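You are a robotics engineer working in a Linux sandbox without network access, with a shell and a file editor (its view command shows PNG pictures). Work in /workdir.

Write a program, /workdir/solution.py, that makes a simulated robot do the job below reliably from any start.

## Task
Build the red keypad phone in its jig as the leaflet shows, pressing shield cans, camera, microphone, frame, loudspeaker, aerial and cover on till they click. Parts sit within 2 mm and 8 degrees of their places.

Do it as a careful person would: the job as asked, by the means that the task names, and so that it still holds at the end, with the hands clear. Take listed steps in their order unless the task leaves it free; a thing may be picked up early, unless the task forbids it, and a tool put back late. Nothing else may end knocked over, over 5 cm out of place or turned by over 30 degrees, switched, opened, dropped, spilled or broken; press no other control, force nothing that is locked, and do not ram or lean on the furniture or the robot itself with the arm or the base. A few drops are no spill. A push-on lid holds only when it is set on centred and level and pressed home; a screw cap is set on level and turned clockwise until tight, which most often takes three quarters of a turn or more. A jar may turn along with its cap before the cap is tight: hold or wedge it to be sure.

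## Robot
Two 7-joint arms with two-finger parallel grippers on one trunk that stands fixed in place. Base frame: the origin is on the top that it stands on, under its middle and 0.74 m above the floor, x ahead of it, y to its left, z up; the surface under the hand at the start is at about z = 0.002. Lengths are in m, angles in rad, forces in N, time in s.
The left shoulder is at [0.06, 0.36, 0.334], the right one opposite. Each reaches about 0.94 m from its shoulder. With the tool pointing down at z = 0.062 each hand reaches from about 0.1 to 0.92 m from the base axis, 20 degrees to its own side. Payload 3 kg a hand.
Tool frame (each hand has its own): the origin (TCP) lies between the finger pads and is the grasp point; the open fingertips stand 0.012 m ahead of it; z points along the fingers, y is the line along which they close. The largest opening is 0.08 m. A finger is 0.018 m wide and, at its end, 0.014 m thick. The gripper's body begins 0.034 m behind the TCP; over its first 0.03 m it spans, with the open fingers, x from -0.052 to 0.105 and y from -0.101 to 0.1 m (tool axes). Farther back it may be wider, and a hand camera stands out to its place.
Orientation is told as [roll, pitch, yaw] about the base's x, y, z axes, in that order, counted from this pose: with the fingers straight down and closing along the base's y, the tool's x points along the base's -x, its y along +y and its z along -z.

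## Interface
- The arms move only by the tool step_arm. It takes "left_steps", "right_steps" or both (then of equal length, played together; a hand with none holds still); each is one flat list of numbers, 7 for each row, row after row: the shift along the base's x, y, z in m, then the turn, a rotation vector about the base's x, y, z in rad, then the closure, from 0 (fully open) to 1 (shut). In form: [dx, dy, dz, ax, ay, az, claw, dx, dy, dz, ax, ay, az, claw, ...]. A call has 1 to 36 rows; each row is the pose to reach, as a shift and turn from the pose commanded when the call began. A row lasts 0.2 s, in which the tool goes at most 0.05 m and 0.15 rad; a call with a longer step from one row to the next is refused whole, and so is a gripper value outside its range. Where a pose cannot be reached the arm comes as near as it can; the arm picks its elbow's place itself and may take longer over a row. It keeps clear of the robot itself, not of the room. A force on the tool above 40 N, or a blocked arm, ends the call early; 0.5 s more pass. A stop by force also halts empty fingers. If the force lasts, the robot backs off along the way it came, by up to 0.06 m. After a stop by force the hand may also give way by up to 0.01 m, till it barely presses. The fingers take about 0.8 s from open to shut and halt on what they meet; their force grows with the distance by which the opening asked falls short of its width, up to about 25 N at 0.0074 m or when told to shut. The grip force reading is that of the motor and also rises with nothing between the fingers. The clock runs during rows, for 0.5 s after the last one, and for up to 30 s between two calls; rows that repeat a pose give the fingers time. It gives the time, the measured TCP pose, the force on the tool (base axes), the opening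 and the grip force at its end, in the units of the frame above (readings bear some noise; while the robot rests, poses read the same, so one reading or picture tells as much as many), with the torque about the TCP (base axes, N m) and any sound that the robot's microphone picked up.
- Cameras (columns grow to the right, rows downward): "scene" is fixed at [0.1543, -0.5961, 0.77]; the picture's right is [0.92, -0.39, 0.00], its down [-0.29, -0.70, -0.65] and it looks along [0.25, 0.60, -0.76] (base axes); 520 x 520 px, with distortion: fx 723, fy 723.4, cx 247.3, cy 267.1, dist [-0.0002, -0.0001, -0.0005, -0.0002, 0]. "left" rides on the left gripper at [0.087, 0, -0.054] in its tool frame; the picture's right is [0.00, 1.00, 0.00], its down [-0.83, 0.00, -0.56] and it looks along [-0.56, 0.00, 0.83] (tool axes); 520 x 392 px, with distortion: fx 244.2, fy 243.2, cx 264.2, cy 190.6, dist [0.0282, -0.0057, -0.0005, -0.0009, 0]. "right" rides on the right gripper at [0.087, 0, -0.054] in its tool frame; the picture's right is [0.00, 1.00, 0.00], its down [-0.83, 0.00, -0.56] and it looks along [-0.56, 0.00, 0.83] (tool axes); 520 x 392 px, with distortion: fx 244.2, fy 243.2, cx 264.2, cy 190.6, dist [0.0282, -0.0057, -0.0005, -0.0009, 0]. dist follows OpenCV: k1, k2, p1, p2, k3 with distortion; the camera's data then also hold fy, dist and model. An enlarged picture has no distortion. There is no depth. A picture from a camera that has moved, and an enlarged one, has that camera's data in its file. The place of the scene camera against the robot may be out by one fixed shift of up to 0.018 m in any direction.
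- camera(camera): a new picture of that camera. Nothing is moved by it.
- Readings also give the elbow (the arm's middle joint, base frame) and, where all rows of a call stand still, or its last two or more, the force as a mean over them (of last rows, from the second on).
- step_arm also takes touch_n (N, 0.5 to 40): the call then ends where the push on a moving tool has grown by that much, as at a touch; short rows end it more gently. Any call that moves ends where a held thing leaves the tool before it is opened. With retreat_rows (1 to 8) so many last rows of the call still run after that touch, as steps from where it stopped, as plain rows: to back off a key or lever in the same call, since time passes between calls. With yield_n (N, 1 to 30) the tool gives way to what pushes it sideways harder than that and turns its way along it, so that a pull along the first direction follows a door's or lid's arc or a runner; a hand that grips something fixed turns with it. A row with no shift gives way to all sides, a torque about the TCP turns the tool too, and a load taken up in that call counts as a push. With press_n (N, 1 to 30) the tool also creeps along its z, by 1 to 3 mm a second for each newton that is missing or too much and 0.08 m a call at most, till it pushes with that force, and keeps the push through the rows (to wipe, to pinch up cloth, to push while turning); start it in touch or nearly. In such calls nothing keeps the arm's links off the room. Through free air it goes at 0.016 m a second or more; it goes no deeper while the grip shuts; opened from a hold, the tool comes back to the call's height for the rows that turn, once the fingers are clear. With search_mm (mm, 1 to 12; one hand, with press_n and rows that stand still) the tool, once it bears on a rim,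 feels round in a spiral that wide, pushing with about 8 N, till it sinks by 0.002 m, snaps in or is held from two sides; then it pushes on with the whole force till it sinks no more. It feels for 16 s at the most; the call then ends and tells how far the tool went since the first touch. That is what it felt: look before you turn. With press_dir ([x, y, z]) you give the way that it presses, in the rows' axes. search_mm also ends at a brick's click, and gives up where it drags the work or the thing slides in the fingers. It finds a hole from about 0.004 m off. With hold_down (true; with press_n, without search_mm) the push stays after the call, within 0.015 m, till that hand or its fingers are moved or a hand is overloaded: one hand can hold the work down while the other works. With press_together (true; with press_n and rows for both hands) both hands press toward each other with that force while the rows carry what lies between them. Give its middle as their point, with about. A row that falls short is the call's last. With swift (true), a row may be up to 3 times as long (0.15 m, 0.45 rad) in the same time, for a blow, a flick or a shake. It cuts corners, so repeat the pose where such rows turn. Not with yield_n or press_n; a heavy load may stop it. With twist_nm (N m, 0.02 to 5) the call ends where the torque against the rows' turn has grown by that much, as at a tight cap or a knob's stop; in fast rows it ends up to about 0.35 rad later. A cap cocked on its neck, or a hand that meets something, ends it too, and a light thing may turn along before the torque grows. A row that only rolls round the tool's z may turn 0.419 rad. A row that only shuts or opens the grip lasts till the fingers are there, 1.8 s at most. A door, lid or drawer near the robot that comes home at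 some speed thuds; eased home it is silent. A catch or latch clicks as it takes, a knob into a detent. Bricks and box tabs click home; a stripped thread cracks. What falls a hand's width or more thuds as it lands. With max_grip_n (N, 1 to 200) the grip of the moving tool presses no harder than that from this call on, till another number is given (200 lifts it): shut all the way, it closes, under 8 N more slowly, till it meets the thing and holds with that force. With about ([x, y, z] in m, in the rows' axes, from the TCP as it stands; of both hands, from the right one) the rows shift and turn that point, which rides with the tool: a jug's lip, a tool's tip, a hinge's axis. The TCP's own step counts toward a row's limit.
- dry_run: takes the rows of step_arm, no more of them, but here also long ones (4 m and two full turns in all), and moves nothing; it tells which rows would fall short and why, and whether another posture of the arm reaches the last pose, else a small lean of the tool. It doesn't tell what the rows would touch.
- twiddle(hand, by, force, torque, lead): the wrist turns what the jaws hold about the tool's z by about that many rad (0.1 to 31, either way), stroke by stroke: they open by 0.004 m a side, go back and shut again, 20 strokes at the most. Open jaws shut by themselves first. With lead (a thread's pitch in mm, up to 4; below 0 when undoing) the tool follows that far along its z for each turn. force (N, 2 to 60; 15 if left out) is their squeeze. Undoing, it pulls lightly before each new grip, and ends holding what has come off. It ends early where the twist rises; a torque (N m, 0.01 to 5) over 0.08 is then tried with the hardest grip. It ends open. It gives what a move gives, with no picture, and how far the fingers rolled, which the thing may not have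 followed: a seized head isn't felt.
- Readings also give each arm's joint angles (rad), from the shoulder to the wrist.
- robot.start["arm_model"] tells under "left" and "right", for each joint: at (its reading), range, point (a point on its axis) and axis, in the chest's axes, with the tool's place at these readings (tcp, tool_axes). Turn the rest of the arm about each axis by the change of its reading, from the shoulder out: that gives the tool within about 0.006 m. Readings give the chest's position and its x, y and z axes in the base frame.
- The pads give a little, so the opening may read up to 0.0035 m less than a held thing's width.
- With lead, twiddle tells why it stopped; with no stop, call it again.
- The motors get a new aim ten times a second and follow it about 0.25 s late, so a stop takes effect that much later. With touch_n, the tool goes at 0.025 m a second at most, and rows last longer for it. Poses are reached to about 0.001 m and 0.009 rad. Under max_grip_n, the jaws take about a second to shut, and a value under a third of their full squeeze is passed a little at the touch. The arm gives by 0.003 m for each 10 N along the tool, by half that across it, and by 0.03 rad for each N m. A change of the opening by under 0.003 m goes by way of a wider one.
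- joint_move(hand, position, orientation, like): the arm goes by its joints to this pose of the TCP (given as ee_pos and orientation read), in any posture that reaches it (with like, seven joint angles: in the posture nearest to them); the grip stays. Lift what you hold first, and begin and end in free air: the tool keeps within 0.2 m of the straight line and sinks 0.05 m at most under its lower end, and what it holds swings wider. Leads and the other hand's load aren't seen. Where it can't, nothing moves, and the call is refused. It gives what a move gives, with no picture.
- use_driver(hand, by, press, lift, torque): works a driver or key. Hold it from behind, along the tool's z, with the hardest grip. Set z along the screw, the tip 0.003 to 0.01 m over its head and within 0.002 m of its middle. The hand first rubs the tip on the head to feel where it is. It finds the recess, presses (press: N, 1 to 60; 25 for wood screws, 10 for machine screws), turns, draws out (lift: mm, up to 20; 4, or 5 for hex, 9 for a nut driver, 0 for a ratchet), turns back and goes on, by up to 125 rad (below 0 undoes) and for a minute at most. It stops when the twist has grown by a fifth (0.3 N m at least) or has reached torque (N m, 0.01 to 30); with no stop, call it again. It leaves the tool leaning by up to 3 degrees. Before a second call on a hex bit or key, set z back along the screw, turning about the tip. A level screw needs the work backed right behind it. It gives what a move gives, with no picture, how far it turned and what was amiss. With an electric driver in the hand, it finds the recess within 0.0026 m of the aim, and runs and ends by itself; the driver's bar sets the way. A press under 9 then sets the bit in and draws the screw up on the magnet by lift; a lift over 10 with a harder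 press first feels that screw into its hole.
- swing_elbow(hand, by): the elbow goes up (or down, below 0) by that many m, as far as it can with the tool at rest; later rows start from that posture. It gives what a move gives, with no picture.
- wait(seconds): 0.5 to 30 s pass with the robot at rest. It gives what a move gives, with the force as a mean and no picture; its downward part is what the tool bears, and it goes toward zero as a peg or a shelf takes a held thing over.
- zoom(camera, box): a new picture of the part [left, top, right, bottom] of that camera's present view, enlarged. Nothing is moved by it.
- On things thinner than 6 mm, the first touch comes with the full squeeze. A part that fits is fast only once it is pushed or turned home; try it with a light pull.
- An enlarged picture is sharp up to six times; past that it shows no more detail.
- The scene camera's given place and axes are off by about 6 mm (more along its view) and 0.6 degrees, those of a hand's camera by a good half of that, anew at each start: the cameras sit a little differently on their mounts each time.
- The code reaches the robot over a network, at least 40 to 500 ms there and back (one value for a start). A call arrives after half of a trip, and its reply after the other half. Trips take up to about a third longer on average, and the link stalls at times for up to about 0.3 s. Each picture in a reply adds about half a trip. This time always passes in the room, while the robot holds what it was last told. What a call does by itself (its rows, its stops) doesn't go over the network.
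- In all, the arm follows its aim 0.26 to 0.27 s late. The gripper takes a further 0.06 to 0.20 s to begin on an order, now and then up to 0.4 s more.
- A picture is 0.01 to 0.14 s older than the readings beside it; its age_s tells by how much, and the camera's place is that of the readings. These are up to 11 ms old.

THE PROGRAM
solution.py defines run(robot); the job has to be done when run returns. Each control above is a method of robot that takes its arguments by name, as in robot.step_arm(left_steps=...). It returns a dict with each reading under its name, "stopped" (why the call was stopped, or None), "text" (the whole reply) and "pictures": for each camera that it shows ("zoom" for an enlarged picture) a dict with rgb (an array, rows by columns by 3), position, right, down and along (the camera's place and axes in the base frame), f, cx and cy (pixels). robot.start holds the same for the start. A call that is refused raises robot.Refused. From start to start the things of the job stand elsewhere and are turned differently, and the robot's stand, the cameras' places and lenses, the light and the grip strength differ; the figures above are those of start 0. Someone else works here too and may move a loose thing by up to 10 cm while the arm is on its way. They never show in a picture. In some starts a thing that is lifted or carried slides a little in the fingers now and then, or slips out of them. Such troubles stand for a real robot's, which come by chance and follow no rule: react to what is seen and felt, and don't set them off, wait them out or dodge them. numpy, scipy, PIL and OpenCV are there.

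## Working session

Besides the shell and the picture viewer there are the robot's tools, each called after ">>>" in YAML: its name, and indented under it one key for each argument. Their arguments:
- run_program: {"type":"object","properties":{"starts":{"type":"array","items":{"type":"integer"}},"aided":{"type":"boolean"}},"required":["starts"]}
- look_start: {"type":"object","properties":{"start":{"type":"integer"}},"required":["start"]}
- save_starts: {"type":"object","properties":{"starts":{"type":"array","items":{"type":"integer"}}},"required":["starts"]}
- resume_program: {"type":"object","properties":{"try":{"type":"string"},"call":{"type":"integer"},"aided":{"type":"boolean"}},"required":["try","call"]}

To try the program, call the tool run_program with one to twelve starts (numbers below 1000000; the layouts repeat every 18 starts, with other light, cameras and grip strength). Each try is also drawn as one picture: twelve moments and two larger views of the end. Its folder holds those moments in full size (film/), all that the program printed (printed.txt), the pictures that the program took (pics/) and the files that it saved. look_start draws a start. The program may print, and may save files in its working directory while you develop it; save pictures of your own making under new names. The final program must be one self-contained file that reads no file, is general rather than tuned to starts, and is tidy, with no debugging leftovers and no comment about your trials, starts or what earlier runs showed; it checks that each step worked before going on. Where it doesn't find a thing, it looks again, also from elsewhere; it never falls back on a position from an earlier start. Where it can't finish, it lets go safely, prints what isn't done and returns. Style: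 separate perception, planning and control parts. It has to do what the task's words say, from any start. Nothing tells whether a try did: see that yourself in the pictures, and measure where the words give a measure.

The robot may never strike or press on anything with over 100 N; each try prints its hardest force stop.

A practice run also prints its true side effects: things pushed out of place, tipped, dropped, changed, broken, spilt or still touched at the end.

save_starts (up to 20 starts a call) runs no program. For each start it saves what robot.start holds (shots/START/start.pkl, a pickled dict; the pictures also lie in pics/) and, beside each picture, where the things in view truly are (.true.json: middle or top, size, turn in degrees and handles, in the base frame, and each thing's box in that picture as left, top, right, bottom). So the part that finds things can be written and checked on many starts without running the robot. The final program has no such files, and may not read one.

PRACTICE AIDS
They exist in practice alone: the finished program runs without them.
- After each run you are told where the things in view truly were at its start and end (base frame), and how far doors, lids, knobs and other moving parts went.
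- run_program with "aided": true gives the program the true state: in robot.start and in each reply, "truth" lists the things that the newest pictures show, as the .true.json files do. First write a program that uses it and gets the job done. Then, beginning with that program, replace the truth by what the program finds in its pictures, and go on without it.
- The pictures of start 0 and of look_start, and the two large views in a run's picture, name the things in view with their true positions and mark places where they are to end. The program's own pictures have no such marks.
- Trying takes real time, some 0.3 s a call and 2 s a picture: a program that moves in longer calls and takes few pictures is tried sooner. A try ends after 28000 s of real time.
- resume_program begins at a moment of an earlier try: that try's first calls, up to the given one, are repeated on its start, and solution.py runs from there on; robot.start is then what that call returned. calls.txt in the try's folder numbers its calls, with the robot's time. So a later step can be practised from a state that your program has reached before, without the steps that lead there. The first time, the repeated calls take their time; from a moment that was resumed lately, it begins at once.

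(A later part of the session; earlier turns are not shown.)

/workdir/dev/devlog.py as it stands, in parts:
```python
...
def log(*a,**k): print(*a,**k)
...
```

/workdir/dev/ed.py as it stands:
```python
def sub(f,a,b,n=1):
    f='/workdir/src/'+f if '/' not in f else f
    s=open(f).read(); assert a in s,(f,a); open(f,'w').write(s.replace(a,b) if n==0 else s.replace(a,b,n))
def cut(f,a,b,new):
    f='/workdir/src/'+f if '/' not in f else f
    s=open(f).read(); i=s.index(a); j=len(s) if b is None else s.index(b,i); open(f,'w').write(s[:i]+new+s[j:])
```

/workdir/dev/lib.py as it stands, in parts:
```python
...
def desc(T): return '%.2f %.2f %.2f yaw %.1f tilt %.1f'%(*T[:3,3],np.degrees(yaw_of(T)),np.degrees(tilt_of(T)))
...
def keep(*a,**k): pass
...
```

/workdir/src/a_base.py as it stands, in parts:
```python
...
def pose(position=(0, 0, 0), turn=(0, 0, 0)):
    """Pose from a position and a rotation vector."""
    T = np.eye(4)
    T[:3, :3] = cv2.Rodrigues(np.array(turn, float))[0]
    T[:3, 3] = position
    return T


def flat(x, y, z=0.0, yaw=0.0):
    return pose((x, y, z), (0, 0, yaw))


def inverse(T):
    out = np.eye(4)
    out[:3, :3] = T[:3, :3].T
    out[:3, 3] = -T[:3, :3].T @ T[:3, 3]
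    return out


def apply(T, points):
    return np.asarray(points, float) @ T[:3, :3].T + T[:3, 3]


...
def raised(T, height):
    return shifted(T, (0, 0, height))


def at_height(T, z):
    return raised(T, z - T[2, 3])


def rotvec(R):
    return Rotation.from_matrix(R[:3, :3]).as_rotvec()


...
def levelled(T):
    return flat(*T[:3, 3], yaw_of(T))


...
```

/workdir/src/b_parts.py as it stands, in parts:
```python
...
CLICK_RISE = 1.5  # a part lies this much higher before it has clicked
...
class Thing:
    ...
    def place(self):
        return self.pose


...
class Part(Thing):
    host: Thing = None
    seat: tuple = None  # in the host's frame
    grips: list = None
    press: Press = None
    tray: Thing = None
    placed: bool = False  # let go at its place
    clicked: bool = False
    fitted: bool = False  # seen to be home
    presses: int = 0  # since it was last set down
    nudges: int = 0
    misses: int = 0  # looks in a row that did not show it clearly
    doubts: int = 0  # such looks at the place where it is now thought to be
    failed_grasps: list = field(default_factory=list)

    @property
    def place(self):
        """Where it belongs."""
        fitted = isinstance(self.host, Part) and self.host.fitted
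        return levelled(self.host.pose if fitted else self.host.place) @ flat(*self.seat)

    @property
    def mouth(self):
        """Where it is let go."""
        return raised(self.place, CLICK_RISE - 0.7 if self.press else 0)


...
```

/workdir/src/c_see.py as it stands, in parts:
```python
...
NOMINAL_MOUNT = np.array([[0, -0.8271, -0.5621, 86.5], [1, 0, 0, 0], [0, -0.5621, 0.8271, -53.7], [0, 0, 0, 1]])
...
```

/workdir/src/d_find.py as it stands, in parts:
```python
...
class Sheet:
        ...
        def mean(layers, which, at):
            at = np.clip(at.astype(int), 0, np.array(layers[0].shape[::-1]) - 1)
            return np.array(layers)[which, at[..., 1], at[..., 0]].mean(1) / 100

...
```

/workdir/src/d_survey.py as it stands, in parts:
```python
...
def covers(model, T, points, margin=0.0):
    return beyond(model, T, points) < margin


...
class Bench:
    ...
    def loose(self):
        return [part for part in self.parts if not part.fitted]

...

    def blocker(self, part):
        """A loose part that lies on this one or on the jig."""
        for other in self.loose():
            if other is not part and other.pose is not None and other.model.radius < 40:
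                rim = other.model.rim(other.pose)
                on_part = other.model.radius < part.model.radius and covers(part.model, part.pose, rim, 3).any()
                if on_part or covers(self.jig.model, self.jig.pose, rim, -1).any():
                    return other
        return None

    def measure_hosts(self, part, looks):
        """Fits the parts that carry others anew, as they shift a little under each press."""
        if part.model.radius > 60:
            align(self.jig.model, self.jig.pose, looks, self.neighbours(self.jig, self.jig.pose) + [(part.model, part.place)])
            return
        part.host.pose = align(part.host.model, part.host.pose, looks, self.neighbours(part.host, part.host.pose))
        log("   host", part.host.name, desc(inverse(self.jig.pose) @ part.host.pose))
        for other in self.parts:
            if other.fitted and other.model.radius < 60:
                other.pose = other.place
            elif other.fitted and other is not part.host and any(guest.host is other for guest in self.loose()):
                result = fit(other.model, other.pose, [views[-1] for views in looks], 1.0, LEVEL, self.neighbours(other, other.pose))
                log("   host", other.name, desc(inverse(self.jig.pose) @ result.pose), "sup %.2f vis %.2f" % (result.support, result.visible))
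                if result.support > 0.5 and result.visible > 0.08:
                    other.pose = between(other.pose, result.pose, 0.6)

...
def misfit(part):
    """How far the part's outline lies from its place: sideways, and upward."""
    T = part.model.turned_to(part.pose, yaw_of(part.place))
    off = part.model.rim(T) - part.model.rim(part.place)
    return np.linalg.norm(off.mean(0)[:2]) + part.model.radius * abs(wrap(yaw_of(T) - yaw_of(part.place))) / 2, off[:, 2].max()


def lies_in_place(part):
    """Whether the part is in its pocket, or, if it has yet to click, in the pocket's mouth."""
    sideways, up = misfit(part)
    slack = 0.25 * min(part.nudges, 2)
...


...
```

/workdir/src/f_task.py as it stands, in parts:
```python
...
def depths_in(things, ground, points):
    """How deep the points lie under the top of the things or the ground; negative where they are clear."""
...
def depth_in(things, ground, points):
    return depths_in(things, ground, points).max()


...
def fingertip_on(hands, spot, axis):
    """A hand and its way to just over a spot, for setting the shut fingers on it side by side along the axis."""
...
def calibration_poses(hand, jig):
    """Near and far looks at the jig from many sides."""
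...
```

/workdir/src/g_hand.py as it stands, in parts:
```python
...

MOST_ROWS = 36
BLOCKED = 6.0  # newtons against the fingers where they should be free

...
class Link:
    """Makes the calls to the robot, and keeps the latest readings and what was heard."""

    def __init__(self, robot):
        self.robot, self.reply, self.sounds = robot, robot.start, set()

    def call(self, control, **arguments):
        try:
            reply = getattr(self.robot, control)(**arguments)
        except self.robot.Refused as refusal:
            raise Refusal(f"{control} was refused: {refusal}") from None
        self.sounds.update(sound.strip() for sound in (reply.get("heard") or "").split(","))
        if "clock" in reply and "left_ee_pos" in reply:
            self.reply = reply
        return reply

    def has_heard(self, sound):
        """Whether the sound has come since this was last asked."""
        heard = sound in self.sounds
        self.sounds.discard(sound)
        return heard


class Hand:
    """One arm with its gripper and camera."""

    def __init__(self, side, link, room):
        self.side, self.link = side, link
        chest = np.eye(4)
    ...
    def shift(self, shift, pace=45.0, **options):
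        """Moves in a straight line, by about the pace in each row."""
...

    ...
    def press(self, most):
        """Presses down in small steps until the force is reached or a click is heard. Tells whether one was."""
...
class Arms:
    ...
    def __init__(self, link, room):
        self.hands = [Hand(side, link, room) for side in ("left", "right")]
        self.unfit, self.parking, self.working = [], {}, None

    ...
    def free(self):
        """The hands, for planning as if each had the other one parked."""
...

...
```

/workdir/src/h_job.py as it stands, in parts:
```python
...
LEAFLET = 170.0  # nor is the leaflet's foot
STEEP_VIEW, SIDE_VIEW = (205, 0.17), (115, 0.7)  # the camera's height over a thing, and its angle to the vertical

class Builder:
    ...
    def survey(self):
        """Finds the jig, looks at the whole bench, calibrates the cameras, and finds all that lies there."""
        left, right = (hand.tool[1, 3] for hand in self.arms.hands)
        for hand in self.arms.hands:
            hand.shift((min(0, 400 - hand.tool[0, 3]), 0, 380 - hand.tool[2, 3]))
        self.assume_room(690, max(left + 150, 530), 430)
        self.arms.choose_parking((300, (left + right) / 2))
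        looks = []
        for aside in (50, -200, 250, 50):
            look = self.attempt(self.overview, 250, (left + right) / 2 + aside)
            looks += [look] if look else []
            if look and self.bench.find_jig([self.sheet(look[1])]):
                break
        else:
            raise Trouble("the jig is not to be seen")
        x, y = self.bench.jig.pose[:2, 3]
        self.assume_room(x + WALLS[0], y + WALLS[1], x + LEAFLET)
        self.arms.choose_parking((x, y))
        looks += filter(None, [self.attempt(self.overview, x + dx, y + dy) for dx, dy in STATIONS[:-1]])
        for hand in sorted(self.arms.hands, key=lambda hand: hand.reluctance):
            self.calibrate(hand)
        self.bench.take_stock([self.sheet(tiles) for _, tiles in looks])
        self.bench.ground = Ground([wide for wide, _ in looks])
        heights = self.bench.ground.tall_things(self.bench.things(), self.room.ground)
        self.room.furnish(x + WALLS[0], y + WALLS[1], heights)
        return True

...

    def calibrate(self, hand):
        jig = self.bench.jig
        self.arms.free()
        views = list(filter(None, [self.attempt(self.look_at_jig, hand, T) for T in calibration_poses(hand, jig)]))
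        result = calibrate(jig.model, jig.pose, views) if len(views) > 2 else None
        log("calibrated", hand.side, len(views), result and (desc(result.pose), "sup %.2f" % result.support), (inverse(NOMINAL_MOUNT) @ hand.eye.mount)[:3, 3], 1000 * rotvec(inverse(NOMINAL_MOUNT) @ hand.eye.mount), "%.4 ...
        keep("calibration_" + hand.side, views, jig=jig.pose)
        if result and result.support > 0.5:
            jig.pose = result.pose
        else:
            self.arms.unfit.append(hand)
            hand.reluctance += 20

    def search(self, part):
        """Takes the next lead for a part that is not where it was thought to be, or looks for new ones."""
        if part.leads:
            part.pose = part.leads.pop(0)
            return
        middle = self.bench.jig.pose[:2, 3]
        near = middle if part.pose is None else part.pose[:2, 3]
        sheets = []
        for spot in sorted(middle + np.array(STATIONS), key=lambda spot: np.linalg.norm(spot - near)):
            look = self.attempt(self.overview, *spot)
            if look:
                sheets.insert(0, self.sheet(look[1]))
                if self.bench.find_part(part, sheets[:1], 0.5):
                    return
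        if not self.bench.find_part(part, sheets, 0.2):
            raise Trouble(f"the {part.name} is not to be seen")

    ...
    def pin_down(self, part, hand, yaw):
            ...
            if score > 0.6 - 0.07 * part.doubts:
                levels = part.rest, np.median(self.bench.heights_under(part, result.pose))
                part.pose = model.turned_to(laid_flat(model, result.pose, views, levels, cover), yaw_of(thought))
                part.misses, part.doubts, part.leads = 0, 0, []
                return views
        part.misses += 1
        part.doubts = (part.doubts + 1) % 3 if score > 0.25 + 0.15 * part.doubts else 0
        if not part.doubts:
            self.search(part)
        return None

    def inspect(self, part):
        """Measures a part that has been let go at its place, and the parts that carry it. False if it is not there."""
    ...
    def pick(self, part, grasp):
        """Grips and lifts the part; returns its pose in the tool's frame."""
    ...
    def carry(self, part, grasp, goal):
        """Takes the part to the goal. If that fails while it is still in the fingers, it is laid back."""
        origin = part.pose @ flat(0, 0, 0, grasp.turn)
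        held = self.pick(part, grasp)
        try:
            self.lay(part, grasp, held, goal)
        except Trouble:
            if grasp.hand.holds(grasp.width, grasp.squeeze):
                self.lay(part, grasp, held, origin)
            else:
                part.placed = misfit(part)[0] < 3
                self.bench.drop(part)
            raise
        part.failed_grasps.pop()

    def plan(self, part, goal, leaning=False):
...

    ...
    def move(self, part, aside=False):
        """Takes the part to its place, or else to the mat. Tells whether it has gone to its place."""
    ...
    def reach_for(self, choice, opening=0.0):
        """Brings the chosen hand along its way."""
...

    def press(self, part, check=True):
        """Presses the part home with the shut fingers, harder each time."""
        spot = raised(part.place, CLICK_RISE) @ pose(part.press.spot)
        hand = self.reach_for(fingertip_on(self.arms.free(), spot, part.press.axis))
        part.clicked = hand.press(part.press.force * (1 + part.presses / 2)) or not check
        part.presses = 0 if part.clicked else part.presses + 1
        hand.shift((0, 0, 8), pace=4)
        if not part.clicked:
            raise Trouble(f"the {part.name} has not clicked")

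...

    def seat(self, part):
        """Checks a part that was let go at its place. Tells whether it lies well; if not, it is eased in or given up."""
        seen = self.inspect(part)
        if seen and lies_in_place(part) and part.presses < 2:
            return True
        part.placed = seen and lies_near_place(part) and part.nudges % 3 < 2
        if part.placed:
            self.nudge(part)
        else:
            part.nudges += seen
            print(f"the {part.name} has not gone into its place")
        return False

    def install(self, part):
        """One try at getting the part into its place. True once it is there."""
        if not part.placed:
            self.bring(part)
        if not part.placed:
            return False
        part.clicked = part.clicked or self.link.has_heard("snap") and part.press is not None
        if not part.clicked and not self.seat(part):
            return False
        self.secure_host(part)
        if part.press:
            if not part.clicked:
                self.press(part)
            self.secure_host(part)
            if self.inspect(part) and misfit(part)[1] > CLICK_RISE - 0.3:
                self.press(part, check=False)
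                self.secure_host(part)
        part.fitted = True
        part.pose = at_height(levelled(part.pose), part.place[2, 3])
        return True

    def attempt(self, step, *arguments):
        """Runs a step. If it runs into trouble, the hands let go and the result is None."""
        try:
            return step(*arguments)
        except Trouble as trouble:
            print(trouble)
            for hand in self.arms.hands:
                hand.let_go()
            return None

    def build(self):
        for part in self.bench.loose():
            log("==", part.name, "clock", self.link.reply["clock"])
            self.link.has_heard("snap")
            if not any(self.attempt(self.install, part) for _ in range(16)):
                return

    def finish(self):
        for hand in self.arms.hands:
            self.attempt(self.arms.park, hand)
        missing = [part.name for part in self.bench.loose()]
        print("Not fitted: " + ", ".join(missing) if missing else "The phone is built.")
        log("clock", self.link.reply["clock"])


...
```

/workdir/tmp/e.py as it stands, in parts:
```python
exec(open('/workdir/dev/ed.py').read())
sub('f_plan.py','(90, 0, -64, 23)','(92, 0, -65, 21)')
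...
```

```bash
cd /workdir; cat src/f_plan.py; cat dev/devrun.py; cat dev/sum.sh
```

```text
# ======================================================================================
# Planning: keeping clear. Arms are balls; all clearances are counted beyond a margin.
# ======================================================================================

TIP = 12.3  # from the TCP to the fingertips
TRAVEL_HEIGHT = 55.0  # of the TCP: the fingertips then clear all that lies flat on the bench
ROOM_MARGIN, SELF_MARGIN = 3.0, 18.0
UPRIGHT_FOREARM = 240.0  # about this far from the shoulder
CLUTTER = 17.0  # the height of things that lie about
HAND_BALLS = np.array([(0, y, -68, 34) for y in (-68, -34, 0, 34, 68)]
                      + [(x, y, -46, 12) for x in (-16, 16) for y in (-89, 89)]
                      + [(92, 0, -65, 21), (95, 11, -52, 9), (95, -11, -52, 9), (55, 0, -88, 20)]
                      + [(-38, 0, -61, 22), (0, -64, -128, 28)]
                      + [(0, 0, -125, 50), (0, 0, -165, 50), (0, 0, -235, 50)])
FINGER_BALLS = np.array([(0, y, z, r) for y in (-44, 0, 44) for z, r in ((-24, 16), (0, 11))])
FINGER_CORNERS = np.array([(x, y, TIP) for x in (-9, 9) for y in (-54, 54)])
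NOBODY = np.array([[[0, 0, 1e4, 0]]])


class Room:
    """The walls, and a height map of what stands tall on the bench."""

    CELL = 5.0
    CORNER = np.array([50.0, -800.0, 0.0])
    SHAPE = (150, 360, 76)

    def __init__(self):
        self.ground = np.moveaxis(np.indices(self.SHAPE[:2]), 0, -1) * self.CELL + self.CORNER[:2]
        self.far_wall = self.left_wall = self.heights = self.distances = None
        self.clutter = np.full(self.SHAPE[:2], CLUTTER)

    def furnish(self, far_wall, left_wall, heights):
        self.far_wall, self.left_wall, self.heights = far_wall, left_wall, heights
        free = np.arange(self.SHAPE[2]) * self.CELL >= heights[..., None]
        self.distances = (distance_transform_edt(free).astype(np.float32) - 0.5) * self.CELL

    def strew(self, things, ground):
        """Notes how low a small ball may come over what lies flat on the bench."""
        self.clutter = np.where(ground.green_mat[ground.cell_of(self.ground)], CLUTTER, ground.height_at(self.ground))
        for model, T in things:
            self.clutter = np.maximum(self.clutter, top_of(model, T) - beyond(model, T, self.ground).clip(0) ** 2 / 40)

    def over_clutter(self, points):
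        cells = np.moveaxis((points - self.CORNER)[..., :2] / self.CELL, -1, 0)
        return points[..., 2] - map_coordinates(self.clutter, cells, order=0, mode="nearest")

    def distance(self, points):
        cells = np.moveaxis((points - self.CORNER) / self.CELL, -1, 0)
        things = map_coordinates(self.distances, cells, order=1, mode="nearest")
        return np.minimum(things, np.minimum(self.far_wall - points[..., 0], self.left_wall - points[..., 1]))


def gaps(a, b):
    """Least distance between two sets of balls (n, k, 4), for each of the n postures."""
    apart = np.linalg.norm(a[:, :, None, :3] - b[:, None, :, :3], axis=-1)
    return (apart - a[:, :, None, 3] - b[:, None, :, 3]).min((1, 2))


def track(first, last, bow, long_way):
    """Tool poses from the first to the last. The line's middle is shifted by the bow; the turn may go the long way round."""
    start, end = (levelled_tool(T) for T in (first, last))
    turn, line = wrap(yaw_of(end @ FINGERS_DOWN) - yaw_of(start @ FINGERS_DOWN)), (end - start)[:3, 3]
    turn -= 2 * np.pi * np.sign(turn) * long_way
    for share in np.linspace(0, 1, int((np.linalg.norm(line) + 2 * np.linalg.norm(bow)) / 40 + abs(turn) / 0.3) + 2):
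        T = moved(start, np.r_[share * line + np.sin(np.pi * share) * bow, share * turn * UP])
        yield T @ between(inverse(start) @ first, inverse(end) @ last, share)


class Planner:
    """Chooses postures for one arm, and ways between them."""

    def __init__(self, kinematics, room, mast, scene_camera):
        self.kinematics, self.room = kinematics, room
        x, y, top = kinematics.shoulder
        self.stand = np.array([(x, y, top - depth, 80 if depth >= 200 else 58) for depth in range(0, 330, 40)]
                              + [(*mast[:2], z, 30) for z in range(20, 700, 35)] + [(mast[0] + 50, mast[1], 50, 35)]
                              + [(*scene_camera, 50)])[None]
        self.other = NOBODY
        self.load, self.floor = np.zeros((0, 4)), TRAVEL_HEIGHT
        self.refused = np.full((1, 7), 9.0)  # postures that the robot would not take
        self.missed = []  # tool poses to which the arm did not get
        self.visited = []  # postures that it has come through, the latest first
        self.random = np.random.default_rng(0)

    def carry(self, points=(), floor=TRAVEL_HEIGHT):
        """Takes account of a load, given by points in the tool's frame, and of the height that it needs of the TCP."""
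        self.load, self.floor = np.array([(*point, 5) for point in points]).reshape(-1, 4), floor

    def shun(self, q):
        self.refused = np.vstack([self.refused, q])

    def is_open(self, points):
        """Whether nothing tall stands at the points."""
        balls = np.c_[points, np.zeros(len(points))][None]
        return self.room.distance(points).min() > 0 and gaps(balls, self.stand).min() > 0

    def balls(self, q):
        """Balls (n, k, 4) of the upper arm, of the forearm with the hand, and of the fingers; and the tool poses."""
        points, axes, tools = self.kinematics.forward(q)
        shoulder, upper, elbow, wrist = (points[:, i] for i in (1, 2, 3, 4))

        def ball(centre, radius):
            return np.c_[centre, np.full(len(centre), radius)]

        def carried(local):
            centres = np.einsum("nij,kj->nki", tools[:, :3, :3], local[:, :3]) + tools[:, None, :3, 3]
            return np.dstack([centres, np.tile(local[:, 3], (len(tools), 1))])

        inner = [ball(joint + side * axes[:, i], 62) for joint, i in ((shoulder, 1), (elbow, 3)) for side in (-60, 60)]
        inner += [ball(shoulder + share * (upper - shoulder), 62) for share in (0.4, 0.7)]
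        outer = [ball(wrist + share * (elbow - wrist), 60) for share in (0, 0.55, 0.75)]
        outer += [ball(wrist + share * (elbow - wrist) - 72 * axes[:, 5], 52) for share in (0, 0.25)]
        outer = np.concatenate([np.stack(outer, 1), carried(HAND_BALLS)], axis=1)
        return np.stack(inner, 1), outer, carried(np.vstack([FINGER_BALLS, self.load])), tools

    def body(self, q):
        """The balls that the other arm keeps clear of; it gives the shoulder's housings a wide berth."""
        points, axes, _ = self.kinematics.forward(q)
        housings = [[(*points[0, 1] + side * axes[0, 1] + 30 * UP, 88) for side in (-80, 80)]]
        return np.concatenate([*self.balls(q)[:3], self.stand[:, :9], housings], axis=1) + [0, 0, 0, 10]

    def clearance(self, q):
        """Clearances (n, 2) from the room and from the robot itself, and the tool poses."""
        inner, outer, fingers, tools = self.balls(q)
        whole = np.concatenate([inner, outer, fingers], axis=1)
        room = (self.room.distance(whole[..., :3]) - np.where(whole[..., 3] > 40, 1.15, 1) * whole[..., 3]).min(1)
        room = np.minimum(room, (self.room.over_clutter(outer[..., :3]) - outer[..., 3]).min(1))
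        hand = np.concatenate([outer[:, 5:], fingers], axis=1)
        own = [gaps(whole[:, 6:], self.stand), gaps(hand, inner[:, [0, 1, 4, 5]]) + 15,
               gaps(inner[:, 2:], self.stand[:, 9:]), gaps(whole, self.other),
               SELF_MARGIN + 100 * (np.abs(np.atleast_2d(q)[:, None] - self.refused).max(-1).min(1) - 0.2)]
        return np.c_[room - ROOM_MARGIN, np.min(own, axis=0) - SELF_MARGIN], tools

    def postures(self, T):
        """The clear postures that reach T, and how awkward each is."""
        q = self.kinematics.postures(T)
        joint_room = self.kinematics.joint_room(q)
        q, joint_room = q[joint_room > 0.03], joint_room[joint_room > 0.03]
        if not len(q):
            return q, np.zeros(0)
        clear = self.clearance(q)[0]
        snug = (clear - [0, 12]).min(1)
        elbow = self.kinematics.forward(q)[0][:, 3] - self.kinematics.shoulder
        outward = unit((T[:3, 3] - self.kinematics.shoulder) * [1, 1, 0])
        cost = (np.abs(np.cross(outward, elbow)[:, 2]) / 100 + np.maximum(60 - elbow[:, 2], 0) / 50
                + 4 * np.maximum(1 - joint_room / 0.25, 0) ** 2 + 4 * np.maximum(1 - snug / 35, 0) ** 2 + np.maximum(-snug, 0) / 3
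                + 0.5 * np.abs(q[:, 4]) + np.maximum(np.abs(q[:, 2]) - 0.8, 0))
        cost += sum(12 for missed in self.missed if np.all(np.abs(missed - T) < [0.15, 0.15, 0.15, 10]))
        return q[clear.min(1) > 0], cost[clear.min(1) > 0]

    def rate(self, poses, then=()):
        """Postures for the first pose from which the others follow by short moves, and the cost of each.

        The cost includes that of the poses to which a load then goes, best without the wrist turning over.
        """
        q, cost = self.postures(poses[-1])
        for T in poses[-2::-1]:
            if not len(q):
                break
            before, own = self.postures(T)
            step = np.abs(before[:, None] - q).max(-1)
            onward = np.where(step < 0.45, cost + 3 * step, np.inf).min(1)
            q, cost = before[onward < np.inf], ((own + onward) / 2)[onward < np.inf]
        if len(q) and len(then):
            later, own = self.rate(then)
            cost = cost + (own + 2.5 * np.maximum(np.abs(q[:, None, 4] - later[:, 4]) - 1.2, 0)).min(1, initial=np.inf)
        return q, cost

    def effort(self, poses, then=()):
        return self.rate(poses, then)[1].min(initial=np.inf)

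    def is_free(self, start, goal, berth):
        """Whether turning the joints evenly keeps clear, stays high, and keeps near the straight line.

        Away from its ends, the way gives the room a berth.
        """
        turn = np.abs(goal - start).max()
        shares = np.linspace(0, 1, int(turn / 0.025) + 3)[:, None]
        clear, tools = self.clearance(start + shares * (goal - start))
        path = tools[:, :3, 3]
        lowest = path[:, 2] + (tools[:, 2, :3] @ (self.load[:, :3] if len(self.load) else FINGER_CORNERS).T).min(1)
        off_line = np.linalg.norm(path - path[0] - shares * (path[-1] - path[0]), axis=1)
        wanted = np.minimum(clear[0] + 2 * berth * turn * shares, clear[-1] + 2 * berth * turn * (1 - shares))
        return (np.all(clear > np.minimum(wanted, berth) - 1) and off_line.max() < 150
                and path[:, 2].min() > min(path[[0, -1], 2]) - 40 and lowest.min() > min(*lowest[[0, -1]], TRAVEL_HEIGHT - TIP) - 2.5
                and (-tools[:, 2, 2]).min() > min(-tools[0, 2, 2], -tools[-1, 2, 2], 0.8) - 0.1)

    def is_even(self, start, goal):
        """Whether turning the joints evenly keeps the tool's height and slope."""
        shares = np.linspace(0, 1, 7)[:, None]
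        levels = self.kinematics.forward(start + shares * (goal - start))[2][:, 2]
        return np.all(np.abs(levels - levels[0] - shares * (levels[-1] - levels[0])) < [0.03, 0.03, 0.03, 7])

    def waypoints(self, start, goal, spread, count):
        """Clear postures scattered round the way between two others, with the fingers down."""
        found = []
        for share in self.random.uniform(-0.2, 1.2, count).clip(0, 1):
            middle = start + share * (goal - start)
            first, there, last = self.kinematics.forward([start, middle, goal])[2]
            spot = first[:3, 3] + share * (last[:3, 3] - first[:3, 3]) + self.random.normal(0, spread, 3) * [1, 1, 0]
            height = max(spot[2], self.floor + 4) + abs(self.random.normal(0, 1.5 * spread))
            yaw = yaw_of(there @ FINGERS_DOWN) + self.random.normal(0, spread / 100)
            q, cost = self.postures(tool_down(*spot[:2], height, yaw))
            if len(q):
                found += [q[np.argmin(np.linalg.norm(q - near, axis=1) + 0.15 * cost)] for near in (start, middle, goal)]
        return np.unique(np.reshape(found, (-1, 7)), axis=0)

    def route(self, start, goal, berth, spread, count):
        """The shortest free chain of postures to the goal, over scattered waypoints; None where there is none."""
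        nodes = np.vstack([start, goal, *self.visited[:count // 2], self.waypoints(start, goal, spread, count)])
        lengths = np.linalg.norm((nodes[:, None] - nodes) * [1, 1, 1, 1, 1, 1, 0.5], axis=-1)
        lengths = 0.4 + lengths + 0.1 * lengths**2
        free = set()
        for _ in range(4 * count + 1):
            total, onward = dijkstra(lengths, indices=1, return_predecessors=True)
            if np.isinf(total[0]):
                return None
            chain = [0]
            while chain[-1] != 1:
                chain.append(onward[chain[-1]])
            for a, b in zip(chain, chain[1:]):
                if (a, b) not in free and not self.is_free(nodes[a], nodes[b], berth):
                    lengths[a, b] = lengths[b, a] = np.inf
                    break
                free.add((a, b))
            else:
                return list(nodes[chain[1:]])
        return None

    def even_route(self, start, goals, cost, roundabout):
        """A way to the best of the goals on which a load stays low and level; None where there is none.

        A roundabout one may pass where the forearm stands upright, as only there can the wrist turn over.
        """
        first, last = self.kinematics.forward([start, goals[0]])[2]
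        middle = ((first + last)[:3, 3] / 2 - self.kinematics.shoulder) * [1, 1, 0]
        bows = [share * unit(middle) - middle for share in (UPRIGHT_FOREARM - 30, UPRIGHT_FOREARM + 20)] + [60 * unit(middle)]
        detours = itertools.product([np.zeros(3), *bows], (False, True)) if roundabout else [(np.zeros(3), False)]
        found = [self.postures(T) for detour in detours for T in track(first, last, *detour)]
        nodes = np.vstack([start, goals, *(q for q, _ in found)])
        awkward = np.concatenate([[0], cost, *(own for _, own in found)])
        tree = cKDTree(nodes)
        steps = tree.sparse_distance_matrix(tree, 0.38, output_type="coo_matrix")
        steps.data = (steps.data + 0.01) * (1 + np.minimum(awkward[steps.col], 12) / 4)
        total, before = dijkstra(steps, indices=0, return_predecessors=True)
        total = total[1:len(goals) + 1] + 1.5 * cost
        if np.isinf(total.min()):
            return None
        chain = [1 + total.argmin()]
        while chain[-1]:
            chain.append(before[chain[-1]])
        way = [nodes[chain.pop()]]
        while chain:
            onward = (i for i, q in enumerate(nodes[chain]) if self.is_even(way[-1], q)
                      and self.is_free(way[-1], q, 12 * (i < len(chain) - 2)))
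            i = next(onward, None)
            if i is None:
                return None
            way.append(nodes[chain[i]])
            del chain[i:]
        return way[1:]

    def way_to(self, start, poses, then=()):
        """Postures that lead to the first of the poses; None where there are none."""
        goals, cost = self.rate(poses, then)
        if len(self.load) and len(goals):
            for roundabout in (False, True):
                way = self.even_route(start, goals, cost, roundabout)
                log("    low", way and len(way), "floor %.0f" % self.floor)
                if way:
                    return way
        cost = cost + 0.6 * np.linalg.norm(goals - start, axis=1)
        for _ in range(4):
            if not np.isfinite(cost).any():
                break
            goal = goals[cost.argmin()]
            for search in ((20, 0, 0), (20, 25, 8), (20, 70, 25), (10, 25, 10), (0, 100, 70)):
                way = self.route(start, goal, *search)
                if way:
                    return way
            cost[np.abs(goals - goal).max(1) < 0.3] = np.inf
        return None



# ---- dev only: checkpoints and resuming ----
import copy, zlib
RESUME = None
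_calls = [0]
_call = Link.call
def _counted(self, control, **a):
    r = _call(self, control, **a); _calls[0] += 1
    if r.get('heard'): log('      heard', r['heard'], 'at call', _calls[0], control)
    if r.get('stopped'): log('      stopped', r['stopped'], 'at call', _calls[0], control)
    for t in r.get('truth') or []: TRUTH[t['name']] = t
    return r
TRUTH = {}
_TN = {'torch': 'torch module', 'SIM card': 'sim card', 'battery': 'phone battery', 'camera': 'phone camera', 'loudspeaker': 'round loudspeaker'}
def truth_of(part):
    t = TRUTH.get(_TN.get(part.name, part.name))
    return t and 'true %s yaw %s tilt %s' % (np.round(np.array(t['centre']) * 1000).astype(int), t['yaw'], t['tilt'])
Link.call = _counted
_install = Builder.install
def _save(b):
    things = [b.bench.jig, *b.bench.trays, *b.bench.parts]
    g = b.bench.ground
    st = dict(calls=_calls[0], start={k: v for k, v in b.start.items() if k != 'pictures'}, sounds=b.link.sounds,
              reply={k: v for k, v in b.link.reply.items() if k != 'pictures'},
              things={t.name: {k: v for k, v in vars(t).items() if k in ('pose', 'leads', 'fitted', 'failed_grasps', 'placed', 'clicked', 'presses', 'doubts', 'nudges', 'misses', 'guise_name', 'hauled')} for t in things},
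              stands=[([t.name for t in things if t.model is m][0], T) for m, T in b.bench.stands],
              ground=(g.blue, g.green, g.blue_mat, g.green_mat), room=(b.room.far_wall, b.room.left_wall, b.room.heights.astype('f4')),
              hands=[dict(eye=vars(h.eye), other=h.planner.other, asked_opening=h.asked_opening, reluctance=h.reluctance, unfit=h in b.arms.unfit) for h in b.arms.hands])
    open('state_%04d.pk' % _calls[0], 'wb').write(zlib.compress(pickle.dumps(st), 1))
def _saving(self, part):
    _save(self); log(' -- try', part.name, truth_of(part), 'call', _calls[0], 'real %.0f' % (time.time() - _t0))
    return _install(self, part)
Builder.install = _saving
_init = Builder.__init__
def _keeping(self, robot):
    _init(self, robot); self.start = robot.start
Builder.__init__ = _keeping
_t0 = time.time()
def restore(path, robot=None):
    st = pickle.loads(zlib.decompress(open(path, 'rb').read()))
    class R: start = dict(st['start'], pictures={'scene': {'position': [.1543, -.5961, .77]}})
    b = Builder(R); b.link.robot = robot; b.link.reply = st['reply']; b.link.sounds = set() if isinstance(st['sounds'], list) else st['sounds']; _calls[0] = st['calls']
    things = {t.name: t for t in [b.bench.jig, *b.bench.trays, *b.bench.parts]}
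    for n, d in st['things'].items(): vars(things[n]).update(d)
    b.bench.stands = [(things[n].model, T) for n, T in st['stands']]
    g = b.bench.ground = Ground([]) if False else Ground.__new__(Ground)
    g.points = np.dstack([np.moveaxis(np.indices(g.SHAPE), 0, -1) * g.CELL + g.CORNER, np.full(g.SHAPE, MAT_TOP)])
    g.blue, g.green, g.blue_mat, g.green_mat = st['ground']; b.room.furnish(*st['room'])
    for h, d in zip(b.arms.hands, st['hands']):
        vars(h.eye).update(d['eye']); h.planner.other = d['other']; h.asked_opening = d['asked_opening']; h.reluctance = d['reluctance']
        if d['unfit']: b.arms.unfit.append(h)
    b.arms.choose_parking(b.bench.jig.pose[:2, 3]); b.arms.working = min(b.arms.hands, key=lambda h: h.reluctance)
    for p in b.bench.parts: p.clicked = p.clicked or p.fitted
    return b
_run = run
def run(robot):
    if not RESUME: return _run(robot)
    b = restore(RESUME, robot); b.build(); b.finish()
#!/bin/bash
# dev/sum.sh NNN : one summary per try
for d in /workdir/runs/$1_start*; do f=$d/printed.txt
echo "$(basename $d): snaps $(grep -o 'heard.*' $f | grep -o snap | wc -l) pops $(grep 'heard' $f | grep -c pop) tries $(grep -c ' -- try' $f) refused $(grep -c '^refused' $f) highcarry $(grep -c 'low None' $f) | $(tail -2 $f | tr '\n' ' ' | cut -c1-90)"
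awk '/^== /{p=$0; sub(/ clock.*/,"",p)} /^(the |stopped|there|no hand|joint_move|step_arm|Traceback)/{print "      ",p,":",substr($0,1,110)} /heard/&&!/heard snap at/{print "      ",p,":",$0} /^  (haul|rake|slide)/{print "      ",p,":",$0}' $f | uniq -c | head -${2:-12}
done
```

```bash
cd /workdir; for d in runs/04[0157]_start* runs/054_start*; do echo "$(basename $d) $(grep '^calibrated' $d/printed.txt | awk '{print $2,$3}' | tr '\n' ' ') | left $(grep -c "plan.*('left'" $d/printed.txt) right $(grep -c "plan.*('right'" $d/printed.txt)"; done; cat src/a_base.py | sed -n 1,101p
```

```text
040_start1 right 11 left 11  | left 4 right 0
040_start12 left 11 right 11  | left 17 right 23
040_start14 right 11 left 11  | left 8 right 0
040_start15 right 11 left 11  | left 33 right 6
040_start3 right 11 left 11  | left 25 right 20
040_start4 left 10 right 5  | left 19 right 0
041_start2 right 11 left 11  | left 17 right 33
041_start5 right 11 left 11  | left 26 right 6
041_start6 right 11 left 11  | left 19 right 16
041_start7 left 11 right 7  | left 21 right 0
041_start8 right 11 left 11  | left 25 right 10
041_start9 right 11 left 11  | left 15 right 28
045_start1 right 11 left 11  | left 14 right 30
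045_start10 right 11 left 11  | left 23 right 16
045_start11 right 11 left 11  | left 19 right 34
045_start4 left 10 right 5  | left 50 right 0
045_start5 right 11 left 11  | left 26 right 11
045_start7 left 11 right 7  | left 36 right 0
047_start13 right 11 left 11  | left 27 right 10
047_start16 right 11 left 11  | left 26 right 14
047_start17 right 11 left 11  | left 18 right 21
047_start4 left 10 right 5  | left 45 right 0
047_start6 right 11 left 11  | left 7 right 33
047_start7 left 11 right 6  | left 17 right 0
054_start14 right 11 left 11  | left 28 right 15
054_start18 right 11 left 11  | left 40 right 0
054_start19 right 11 left 11  | left 16 right 26
054_start20 right 11 left 11  | left 18 right 18
054_start22 left 10 right 4  | left 44 right 0
054_start25 left 11 right 5  | left 61 right 0
"""Builds the red keypad phone in its jig.

Lengths are in millimetres and angles in radians; only the calls to the robot use metres.
Sections: geometry, part models, perception, planning, control, the job.
"""
import itertools
from dataclasses import dataclass, field, replace

import cv2
import numpy as np
from scipy.ndimage import binary_opening, distance_transform_edt, gaussian_filter1d, label, map_coordinates
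from scipy.optimize import least_squares
from scipy.sparse.csgraph import dijkstra
from scipy.spatial import cKDTree
from scipy.spatial.transform import Rotation

# ======================================================================================
# Geometry: poses are 4 x 4 matrices
# ======================================================================================

UP = np.array([0.0, 0.0, 1.0])
FINGERS_DOWN = np.diag([-1.0, 1.0, -1.0, 1.0])


def pose(position=(0, 0, 0), turn=(0, 0, 0)):
    """Pose from a position and a rotation vector."""
    T = np.eye(4)
    T[:3, :3] = cv2.Rodrigues(np.array(turn, float))[0]
    T[:3, 3] = position
    return T


def flat(x, y, z=0.0, yaw=0.0):
    return pose((x, y, z), (0, 0, yaw))


def inverse(T):
    out = np.eye(4)
    out[:3, :3] = T[:3, :3].T
    out[:3, 3] = -T[:3, :3].T @ T[:3, 3]
    return out


def apply(T, points):
    return np.asarray(points, float) @ T[:3, :3].T + T[:3, 3]


def shifted(T, shift):
    """T moved along the base axes."""
    out = T.copy()
    out[:3, 3] += shift
    return out


def raised(T, height):
    return shifted(T, (0, 0, height))


def at_height(T, z):
    return raised(T, z - T[2, 3])


def rotvec(R):
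    return Rotation.from_matrix(R[:3, :3]).as_rotvec()


def yaw_of(T):
    return np.arctan2(T[1, 0] - T[0, 1], T[0, 0] + T[1, 1])


def tilt_of(T):
    return np.arccos(np.clip(T[2, 2], -1, 1))


def levelled(T):
    return flat(*T[:3, 3], yaw_of(T))


def wrap(angle, period=2 * np.pi):
    return (angle + period / 2) % period - period / 2


def unit(v):
    return v / np.maximum(np.linalg.norm(v, axis=-1, keepdims=True), 1e-12)


def tool_down(x, y, z, yaw):
    return flat(x, y, z, yaw) @ FINGERS_DOWN


def levelled_tool(T):
    return levelled(T @ FINGERS_DOWN) @ FINGERS_DOWN


def between(A, B, share):
    """Pose on the straight way from A to B."""
    T = pose(turn=share * rotvec(B[:3, :3] @ A[:3, :3].T)) @ A
    T[:3, 3] = A[:3, 3] + share * (B[:3, 3] - A[:3, 3])
    return T
```

```bash
cd /workdir; grep -h '      stopped' runs/0[345]*/printed.txt | sed 's/at call [0-9]*//' | sed 's/[0-9.]\+/N/g' | sort | uniq -c | sort -rn | head -20; grep -h '      heard' runs/0[45]*/printed.txt | sed 's/at call [0-9]*//' | sort | uniq -c | sort -rn | head; grep -n "RESULT back cover" runs/04[0157]*/printed.txt runs/054*/printed.txt | awk -F'misfit' '{print substr($1,1,22), $2}' | tail -50 | paste - - 
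```

```text
     12       stopped stopped (left hand): the held thing left the tool; the commanded pose is now the measured one  joint_move
     11       stopped stopped in row N (right hand): the force on the tool changed by as much as was asked; the commanded pose now lies on the row's line, as far along as the tool got  step_arm
      4       stopped stopped (left hand): the force on the tool passed its limit at N N (the readings are from after the stop); the commanded pose is now the measured one  joint_move
      2       stopped stopped (right hand): the force on the tool passed its limit at N N (the readings are from after the stop); the commanded pose is now the measured one  joint_move
      1       stopped stopped in row N (left hand): the force on the tool passed its limit at N N (the readings are from after the stop); the commanded pose is now the measured one  step_arm
      1       stopped stopped in row N (left hand): the force on the tool changed by as much as was asked; the commanded pose now lies on the row's line, as far along as the tool got  step_arm
      1       stopped stopped (right hand): the held thing left the tool; the commanded pose is now the measured one  joint_move
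      1       stopped stopped (left hand): the arm was blocked (arm near the robot's body); the commanded pose is now the measured one  joint_move
    178       heard snap  step_arm
     10       heard snap  joint_move
      2       heard pop, pop  joint_move
      1       heard pop  joint_move
runs/040_start12/print  0.43 1.51 sup 0.87 like 0.98	runs/040_start12/print  0.57 0.14 sup 0.86 like 0.94
runs/040_start15/print  0.38 1.27 sup 0.88 like 0.99	runs/040_start15/print  0.56 -0.07 sup 0.86 like 0.99
runs/040_start3/printe  0.43 0.68 sup 0.73 like 0.98	runs/040_start3/printe  0.42 -0.15 sup 0.79 like 0.96
runs/041_start2/printe  0.46 1.16 sup 0.87 like 0.99	runs/041_start2/printe  0.75 0.60 sup 0.85 like 0.99
runs/041_start8/printe  0.37 0.68 sup 0.84 like 0.99	runs/041_start8/printe  0.44 -0.16 sup 0.83 like 0.97
runs/041_start9/printe  0.30 0.99 sup 0.87 like 0.99	runs/041_start9/printe  0.66 -0.01 sup 0.86 like 0.94
runs/045_start1/printe  0.78 1.21 sup 0.88 like 0.99	runs/045_start1/printe  0.56 0.18 sup 0.85 like 0.97
runs/045_start10/print  0.18 0.77 sup 0.88 like 0.96	runs/045_start10/print  0.38 -0.36 sup 0.84 like 0.95
runs/045_start11/print  0.75 1.31 sup 0.83 like 0.99	runs/045_start11/print  0.76 0.09 sup 0.86 like 0.97
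runs/045_start5/printe  0.20 0.81 sup 0.89 like 0.99	runs/045_start5/printe  0.58 0.04 sup 0.85 like 0.96
runs/047_start13/print  0.41 0.89 sup 0.84 like 0.99	runs/047_start13/print  0.85 -0.09 sup 0.83 like 0.96
runs/047_start16/print  0.76 1.06 sup 0.73 like 0.91	runs/047_start16/print  0.41 0.28 sup 0.83 like 0.95
runs/047_start17/print  0.41 1.04 sup 0.77 like 0.98	runs/047_start17/print  0.73 0.24 sup 0.80 like 0.95
runs/047_start4/printe  0.50 0.82 sup 0.85 like 0.90	runs/047_start4/printe  0.79 0.31 sup 0.84 like 0.91
runs/047_start6/printe  1.04 1.23 sup 0.84 like 0.98	runs/047_start6/printe  0.77 0.04 sup 0.83 like 0.93
runs/054_start14/print  0.32 1.25 sup 0.88 like 0.96	runs/054_start14/print  0.53 -0.06 sup 0.84 like 0.94
runs/054_start18/print  0.93 1.94 sup 0.88 like 0.94	runs/054_start18/print  1.09 -0.15 sup 0.85 like 0.96
runs/054_start19/print  0.92 1.09 sup 0.90 like 0.99	runs/054_start19/print  0.33 0.21 sup 0.87 like 0.97
runs/054_start20/print  0.41 1.58 sup 0.86 like 0.99	runs/054_start20/print  0.33 -0.18 sup 0.84 like 0.99
runs/054_start22/print  0.40 1.11 sup 0.87 like 0.90	runs/054_start22/print  0.28 0.31 sup 0.82 like 0.89
runs/054_start25/print  1.24 3.47 sup 0.82 like 0.94	
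```

```bash
cd /workdir; cp -r src tmp/src_054b; cat > tmp/e1.py <<'EOF'
exec(open('dev/ed.py').read())
sub('src/g_hand.py', '''    """Makes the calls to the robot, and keeps the latest readings and what was heard."""

    def __init__(self, robot):
        self.robot, self.reply, self.sounds = robot, robot.start, set()
''', '''    """Makes the calls to the robot, and keeps the latest readings and what was heard and felt."""

    def __init__(self, robot):
        self.robot, self.reply, self.sounds = robot, robot.start, set()
        self.knocks = []  # where the hands were when a call was stopped by force
''')
sub('src/g_hand.py', '''            self.reply = reply
        return reply
''', '''            self.reply = reply
            if "passed its limit" in (reply.get("stopped") or ""):
                self.knocks += [1000 * np.array(reply[f"{side}_ee_pos"]) for side in SIDES]
        return reply
''')
sub('src/g_hand.py', '''        return heard

''', '''        return heard

    def has_knocked(self, point, radius):
        """Whether a hand has knocked against something near the point since this was last asked."""
        knocks, self.knocks = self.knocks, []
        return any(np.linalg.norm(spot - point) < radius for spot in knocks)

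''')
sub('src/g_hand.py', 'MOST_ROWS = 36\n', 'SIDES = ("left", "right")\nMOST_ROWS = 36\n')
sub('src/g_hand.py', 'for side in ("left", "right")]', 'for side in SIDES]')
sub('src/b_parts.py', '''    fitted: bool = False  # seen to be home
''', '''    fitted: bool = False  # seen to be home
    shaken: bool = False  # it may have come loose since
    tries: int = 0
''')
cut('src/d_survey.py', '    def blocker(self, part):', '    def measure_hosts', '''    def blocker(self, part):
        """A stray part that lies on this one or on the jig."""
        for other in self.parts:
            if other is not part and other.pose is not None and not other.placed and (other.model.radius < 40 or other.tries):
                rim = other.model.rim(other.pose)
                on_part = other.model.radius < part.model.radius and covers(part.model, part.pose, rim, 3).any()
                if on_part or covers(self.jig.model, self.jig.pose, rim, -1).any():
                    return other
        return None

    def laid_after(self, part):
        return [(other.model, other.place) for other in self.parts[self.parts.index(part) + 1:] if other.placed]

    def shake(self):
        """Notes that the fitted parts that still lie open to view have to be checked again."""
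        for part in self.parts:
            if part.fitted:
                depths = depths_in(self.laid_after(part), self.ground, apply(part.pose, part.model.face_points))
                part.shaken = np.mean(depths < 0) > 0.35
        for part in self.parts:
            part.fitted &= not part.shaken

''')
cut('src/h_job.py', '    def press(self, part, check=True):', '    def seat(self, part):', '''    def press(self, part):
        """Presses the part home with the shut fingers, harder each time. Tells whether it has been heard to click."""
        spot = part.place @ pose(part.press.spot)
        spot = raised(spot, CLICK_RISE + max(0, depth_in(self.bench.laid_after(part), self.bench.ground, spot[None, :3, 3])))
        hand = self.reach_for(fingertip_on(self.arms.free(), spot, part.press.axis))
        clicked = hand.press(part.press.force * (1 + part.presses / 2))
        hand.shift((0, 0, 8), pace=4)
        return clicked

''')
cut('src/h_job.py', '    def install(self, part):', '    def attempt(self', '''    def click(self, part):
        """Presses a part that lies in the mouth of its pocket till it clicks. Tells whether it has."""
        part.clicked = part.clicked or self.link.has_heard("snap")
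        if not part.clicked and self.seat(part):
            part.clicked = self.link.has_heard("snap") or self.press(part)
            part.presses = 0 if part.clicked else part.presses + 1
            if not part.clicked:
                print(f"the {part.name} has not clicked")
        return part.clicked

    def install(self, part):
        """One try at getting the part into its place."""
        if part.pose is None:
            self.search(part)
        blocker = self.bench.blocker(part)
        if blocker:
            self.move(blocker, aside=True)
            return
        if not part.placed:
            part.placed, part.presses = self.move(part), 0
        if part.placed and (not part.press or self.click(part)) and self.seat(part):
            if part.press and (part.shaken or misfit(part)[1] > CLICK_RISE - 0.3):
                self.press(part)
            part.fitted, part.shaken = True, False
            part.pose = at_height(levelled(part.pose), part.place[2, 3])

''')
cut('src/h_job.py', '    def build(self):', '    def finish(self):', '''    def build(self):
        while self.bench.loose() and self.bench.loose()[0].tries < MOST_TRIES:
            part = self.bench.loose()[0]
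            part.tries += 1
            log("==", part.name, "clock", self.link.reply["clock"])
            self.attempt(self.install, part)
            if self.link.has_knocked(self.bench.jig.pose[:3, 3], 170) | self.link.has_heard("pop"):
                print("the phone has been shaken")
                self.bench.shake()

''')
sub('src/h_job.py', '''        origin = part.pose @ flat(0, 0, 0, grasp.turn)
        held = self.pick(part, grasp)
''', '''        origin = part.pose @ flat(0, 0, 0, grasp.turn)
        held = self.pick(part, grasp)
        part.clicked = False
        self.link.has_heard("snap")
''')
sub('src/h_job.py', '''                self.search(part)
            grasp, goal = None if aside''', '''                self.search(part)
            if views and part.clicked and lies_in_place(part):
                return True
            grasp, goal = None if aside''')
sub('src/h_job.py', '''        for hand in sorted(self.arms.hands, key=lambda hand: hand.reluctance):
            self.calibrate(hand)
''', '''        self.calibrate()
''')
cut('src/h_job.py', '    def calibrate(self, hand):', '    def search(self, part):', '''    def calibrate(self):
        """Calibrates the cameras on the jig. A hand that hardly gets round the jig is kept for need."""
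        jig = self.bench.jig
        rounds = {hand: calibration_poses(hand, jig) for hand in self.arms.free()}
        enough = min(9, max(map(len, rounds.values())))
        for hand in sorted(rounds, key=lambda hand: hand.reluctance):
            poses = rounds[hand] if len(rounds[hand]) >= enough or self.arms.unfit else []
            views = list(filter(None, [self.attempt(self.look_at_jig, hand, T) for T in poses]))
            result = calibrate(jig.model, jig.pose, views) if len(views) > 2 else None
            log("calibrated", hand.side, len(views), result and (desc(result.pose), "sup %.2f" % result.support), (inverse(NOMINAL_MOUNT) @ hand.eye.mount)[:3, 3], 1000 * rotvec(inverse(NOMINAL_MOUNT) @ hand.eye.mount), "%.4f" % hand.eye.focal_gain, np.std(hand.eye.differences or [[0]], axis=0)[:3])
            keep("calibration_" + hand.side, views, jig=jig.pose)
            if result and result.support > 0.5:
                jig.pose = result.pose
            else:
                self.arms.unfit.append(hand)
                hand.reluctance += 20

''')
sub('src/h_job.py', 'STEEP_VIEW, SIDE_VIEW = (205', 'MOST_TRIES = 16  # for each part\nSTEEP_VIEW, SIDE_VIEW = (205')
sub('dev/devrun.py', "'guise_name', 'hauled')", "'hauled', 'shaken', 'tries', 'side')")
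sub('dev/devrun.py', "for p in b.bench.parts: p.clicked = p.clicked or p.fitted", "for p in b.bench.parts: p.clicked, p.placed = p.clicked or p.fitted, p.placed or p.fitted")
EOF
python tmp/e1.py; dev/build.sh; cat dev/x2.py; grep -n "def seat" -A16 src/h_job.py; grep -h "RESULT" runs/04[157]*/printed.txt runs/054*/printed.txt | sed 's/\[.*\] misfit//' | awk '{n=$2" "$3; for(i=1;i<=NF;i++) if($i=="sup") k=i; s=$(k-2); if (s>1.2) print}' | sort | head -40
```

```text
def run(robot):
    b = restore(RESUME, robot); p = b.bench.loose()[0]
    for _ in range(9):
        if b.attempt(b.install, p): break
    log(truth_of(p))
    b.finish()
392:    def seat(self, part):
393-        """Checks a part that was let go at its place. Tells whether it lies well; if not, it is eased in or given up."""
394-        seen = self.inspect(part)
395-        if seen and lies_in_place(part) and part.presses < 2:
396-            return True
397-        part.placed = seen and lies_near_place(part) and part.nudges % 3 < 2
398-        if part.placed:
399-            self.nudge(part)
400-        else:
401-            part.nudges += seen
402-            print(f"the {part.name} has not gone into its place")
403-        return False
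404-
405-    def click(self, part):
406-        """Presses a part that lies in the mouth of its pocket till it clicks. Tells whether it has."""
407-        part.clicked = part.clicked or self.link.has_heard("snap")
408-        if not part.clicked and self.seat(part):
   RESULT SIM card  1.33 1.83 sup 0.87 like 0.95
   RESULT SIM card  1.35 1.53 sup 0.86 like 0.89
   RESULT aerial  1.73 0.68 sup 0.66 like 0.95
   RESULT back cover  1.24 3.47 sup 0.82 like 0.94
   RESULT camera  1.33 0.28 sup 0.66 like 0.98
   RESULT camera  1.33 0.64 sup 0.65 like 0.98
   RESULT camera  1.38 0.05 sup 0.66 like 0.96
   RESULT camera  2.06 3.38 sup 0.69 like 0.93
   RESULT front shell  1.29 0.17 sup 0.79 like 0.89
   RESULT front shell  1.46 0.35 sup 0.79 like 0.89
   RESULT inner frame  1.22 1.30 sup 0.76 like 0.99
   RESULT inner frame  1.33 1.50 sup 0.76 like 1.00
   RESULT microphone  1.57 -0.16 sup 0.67 like 0.80
   RESULT microphone  1.63 -0.04 sup 0.69 like 0.74
```

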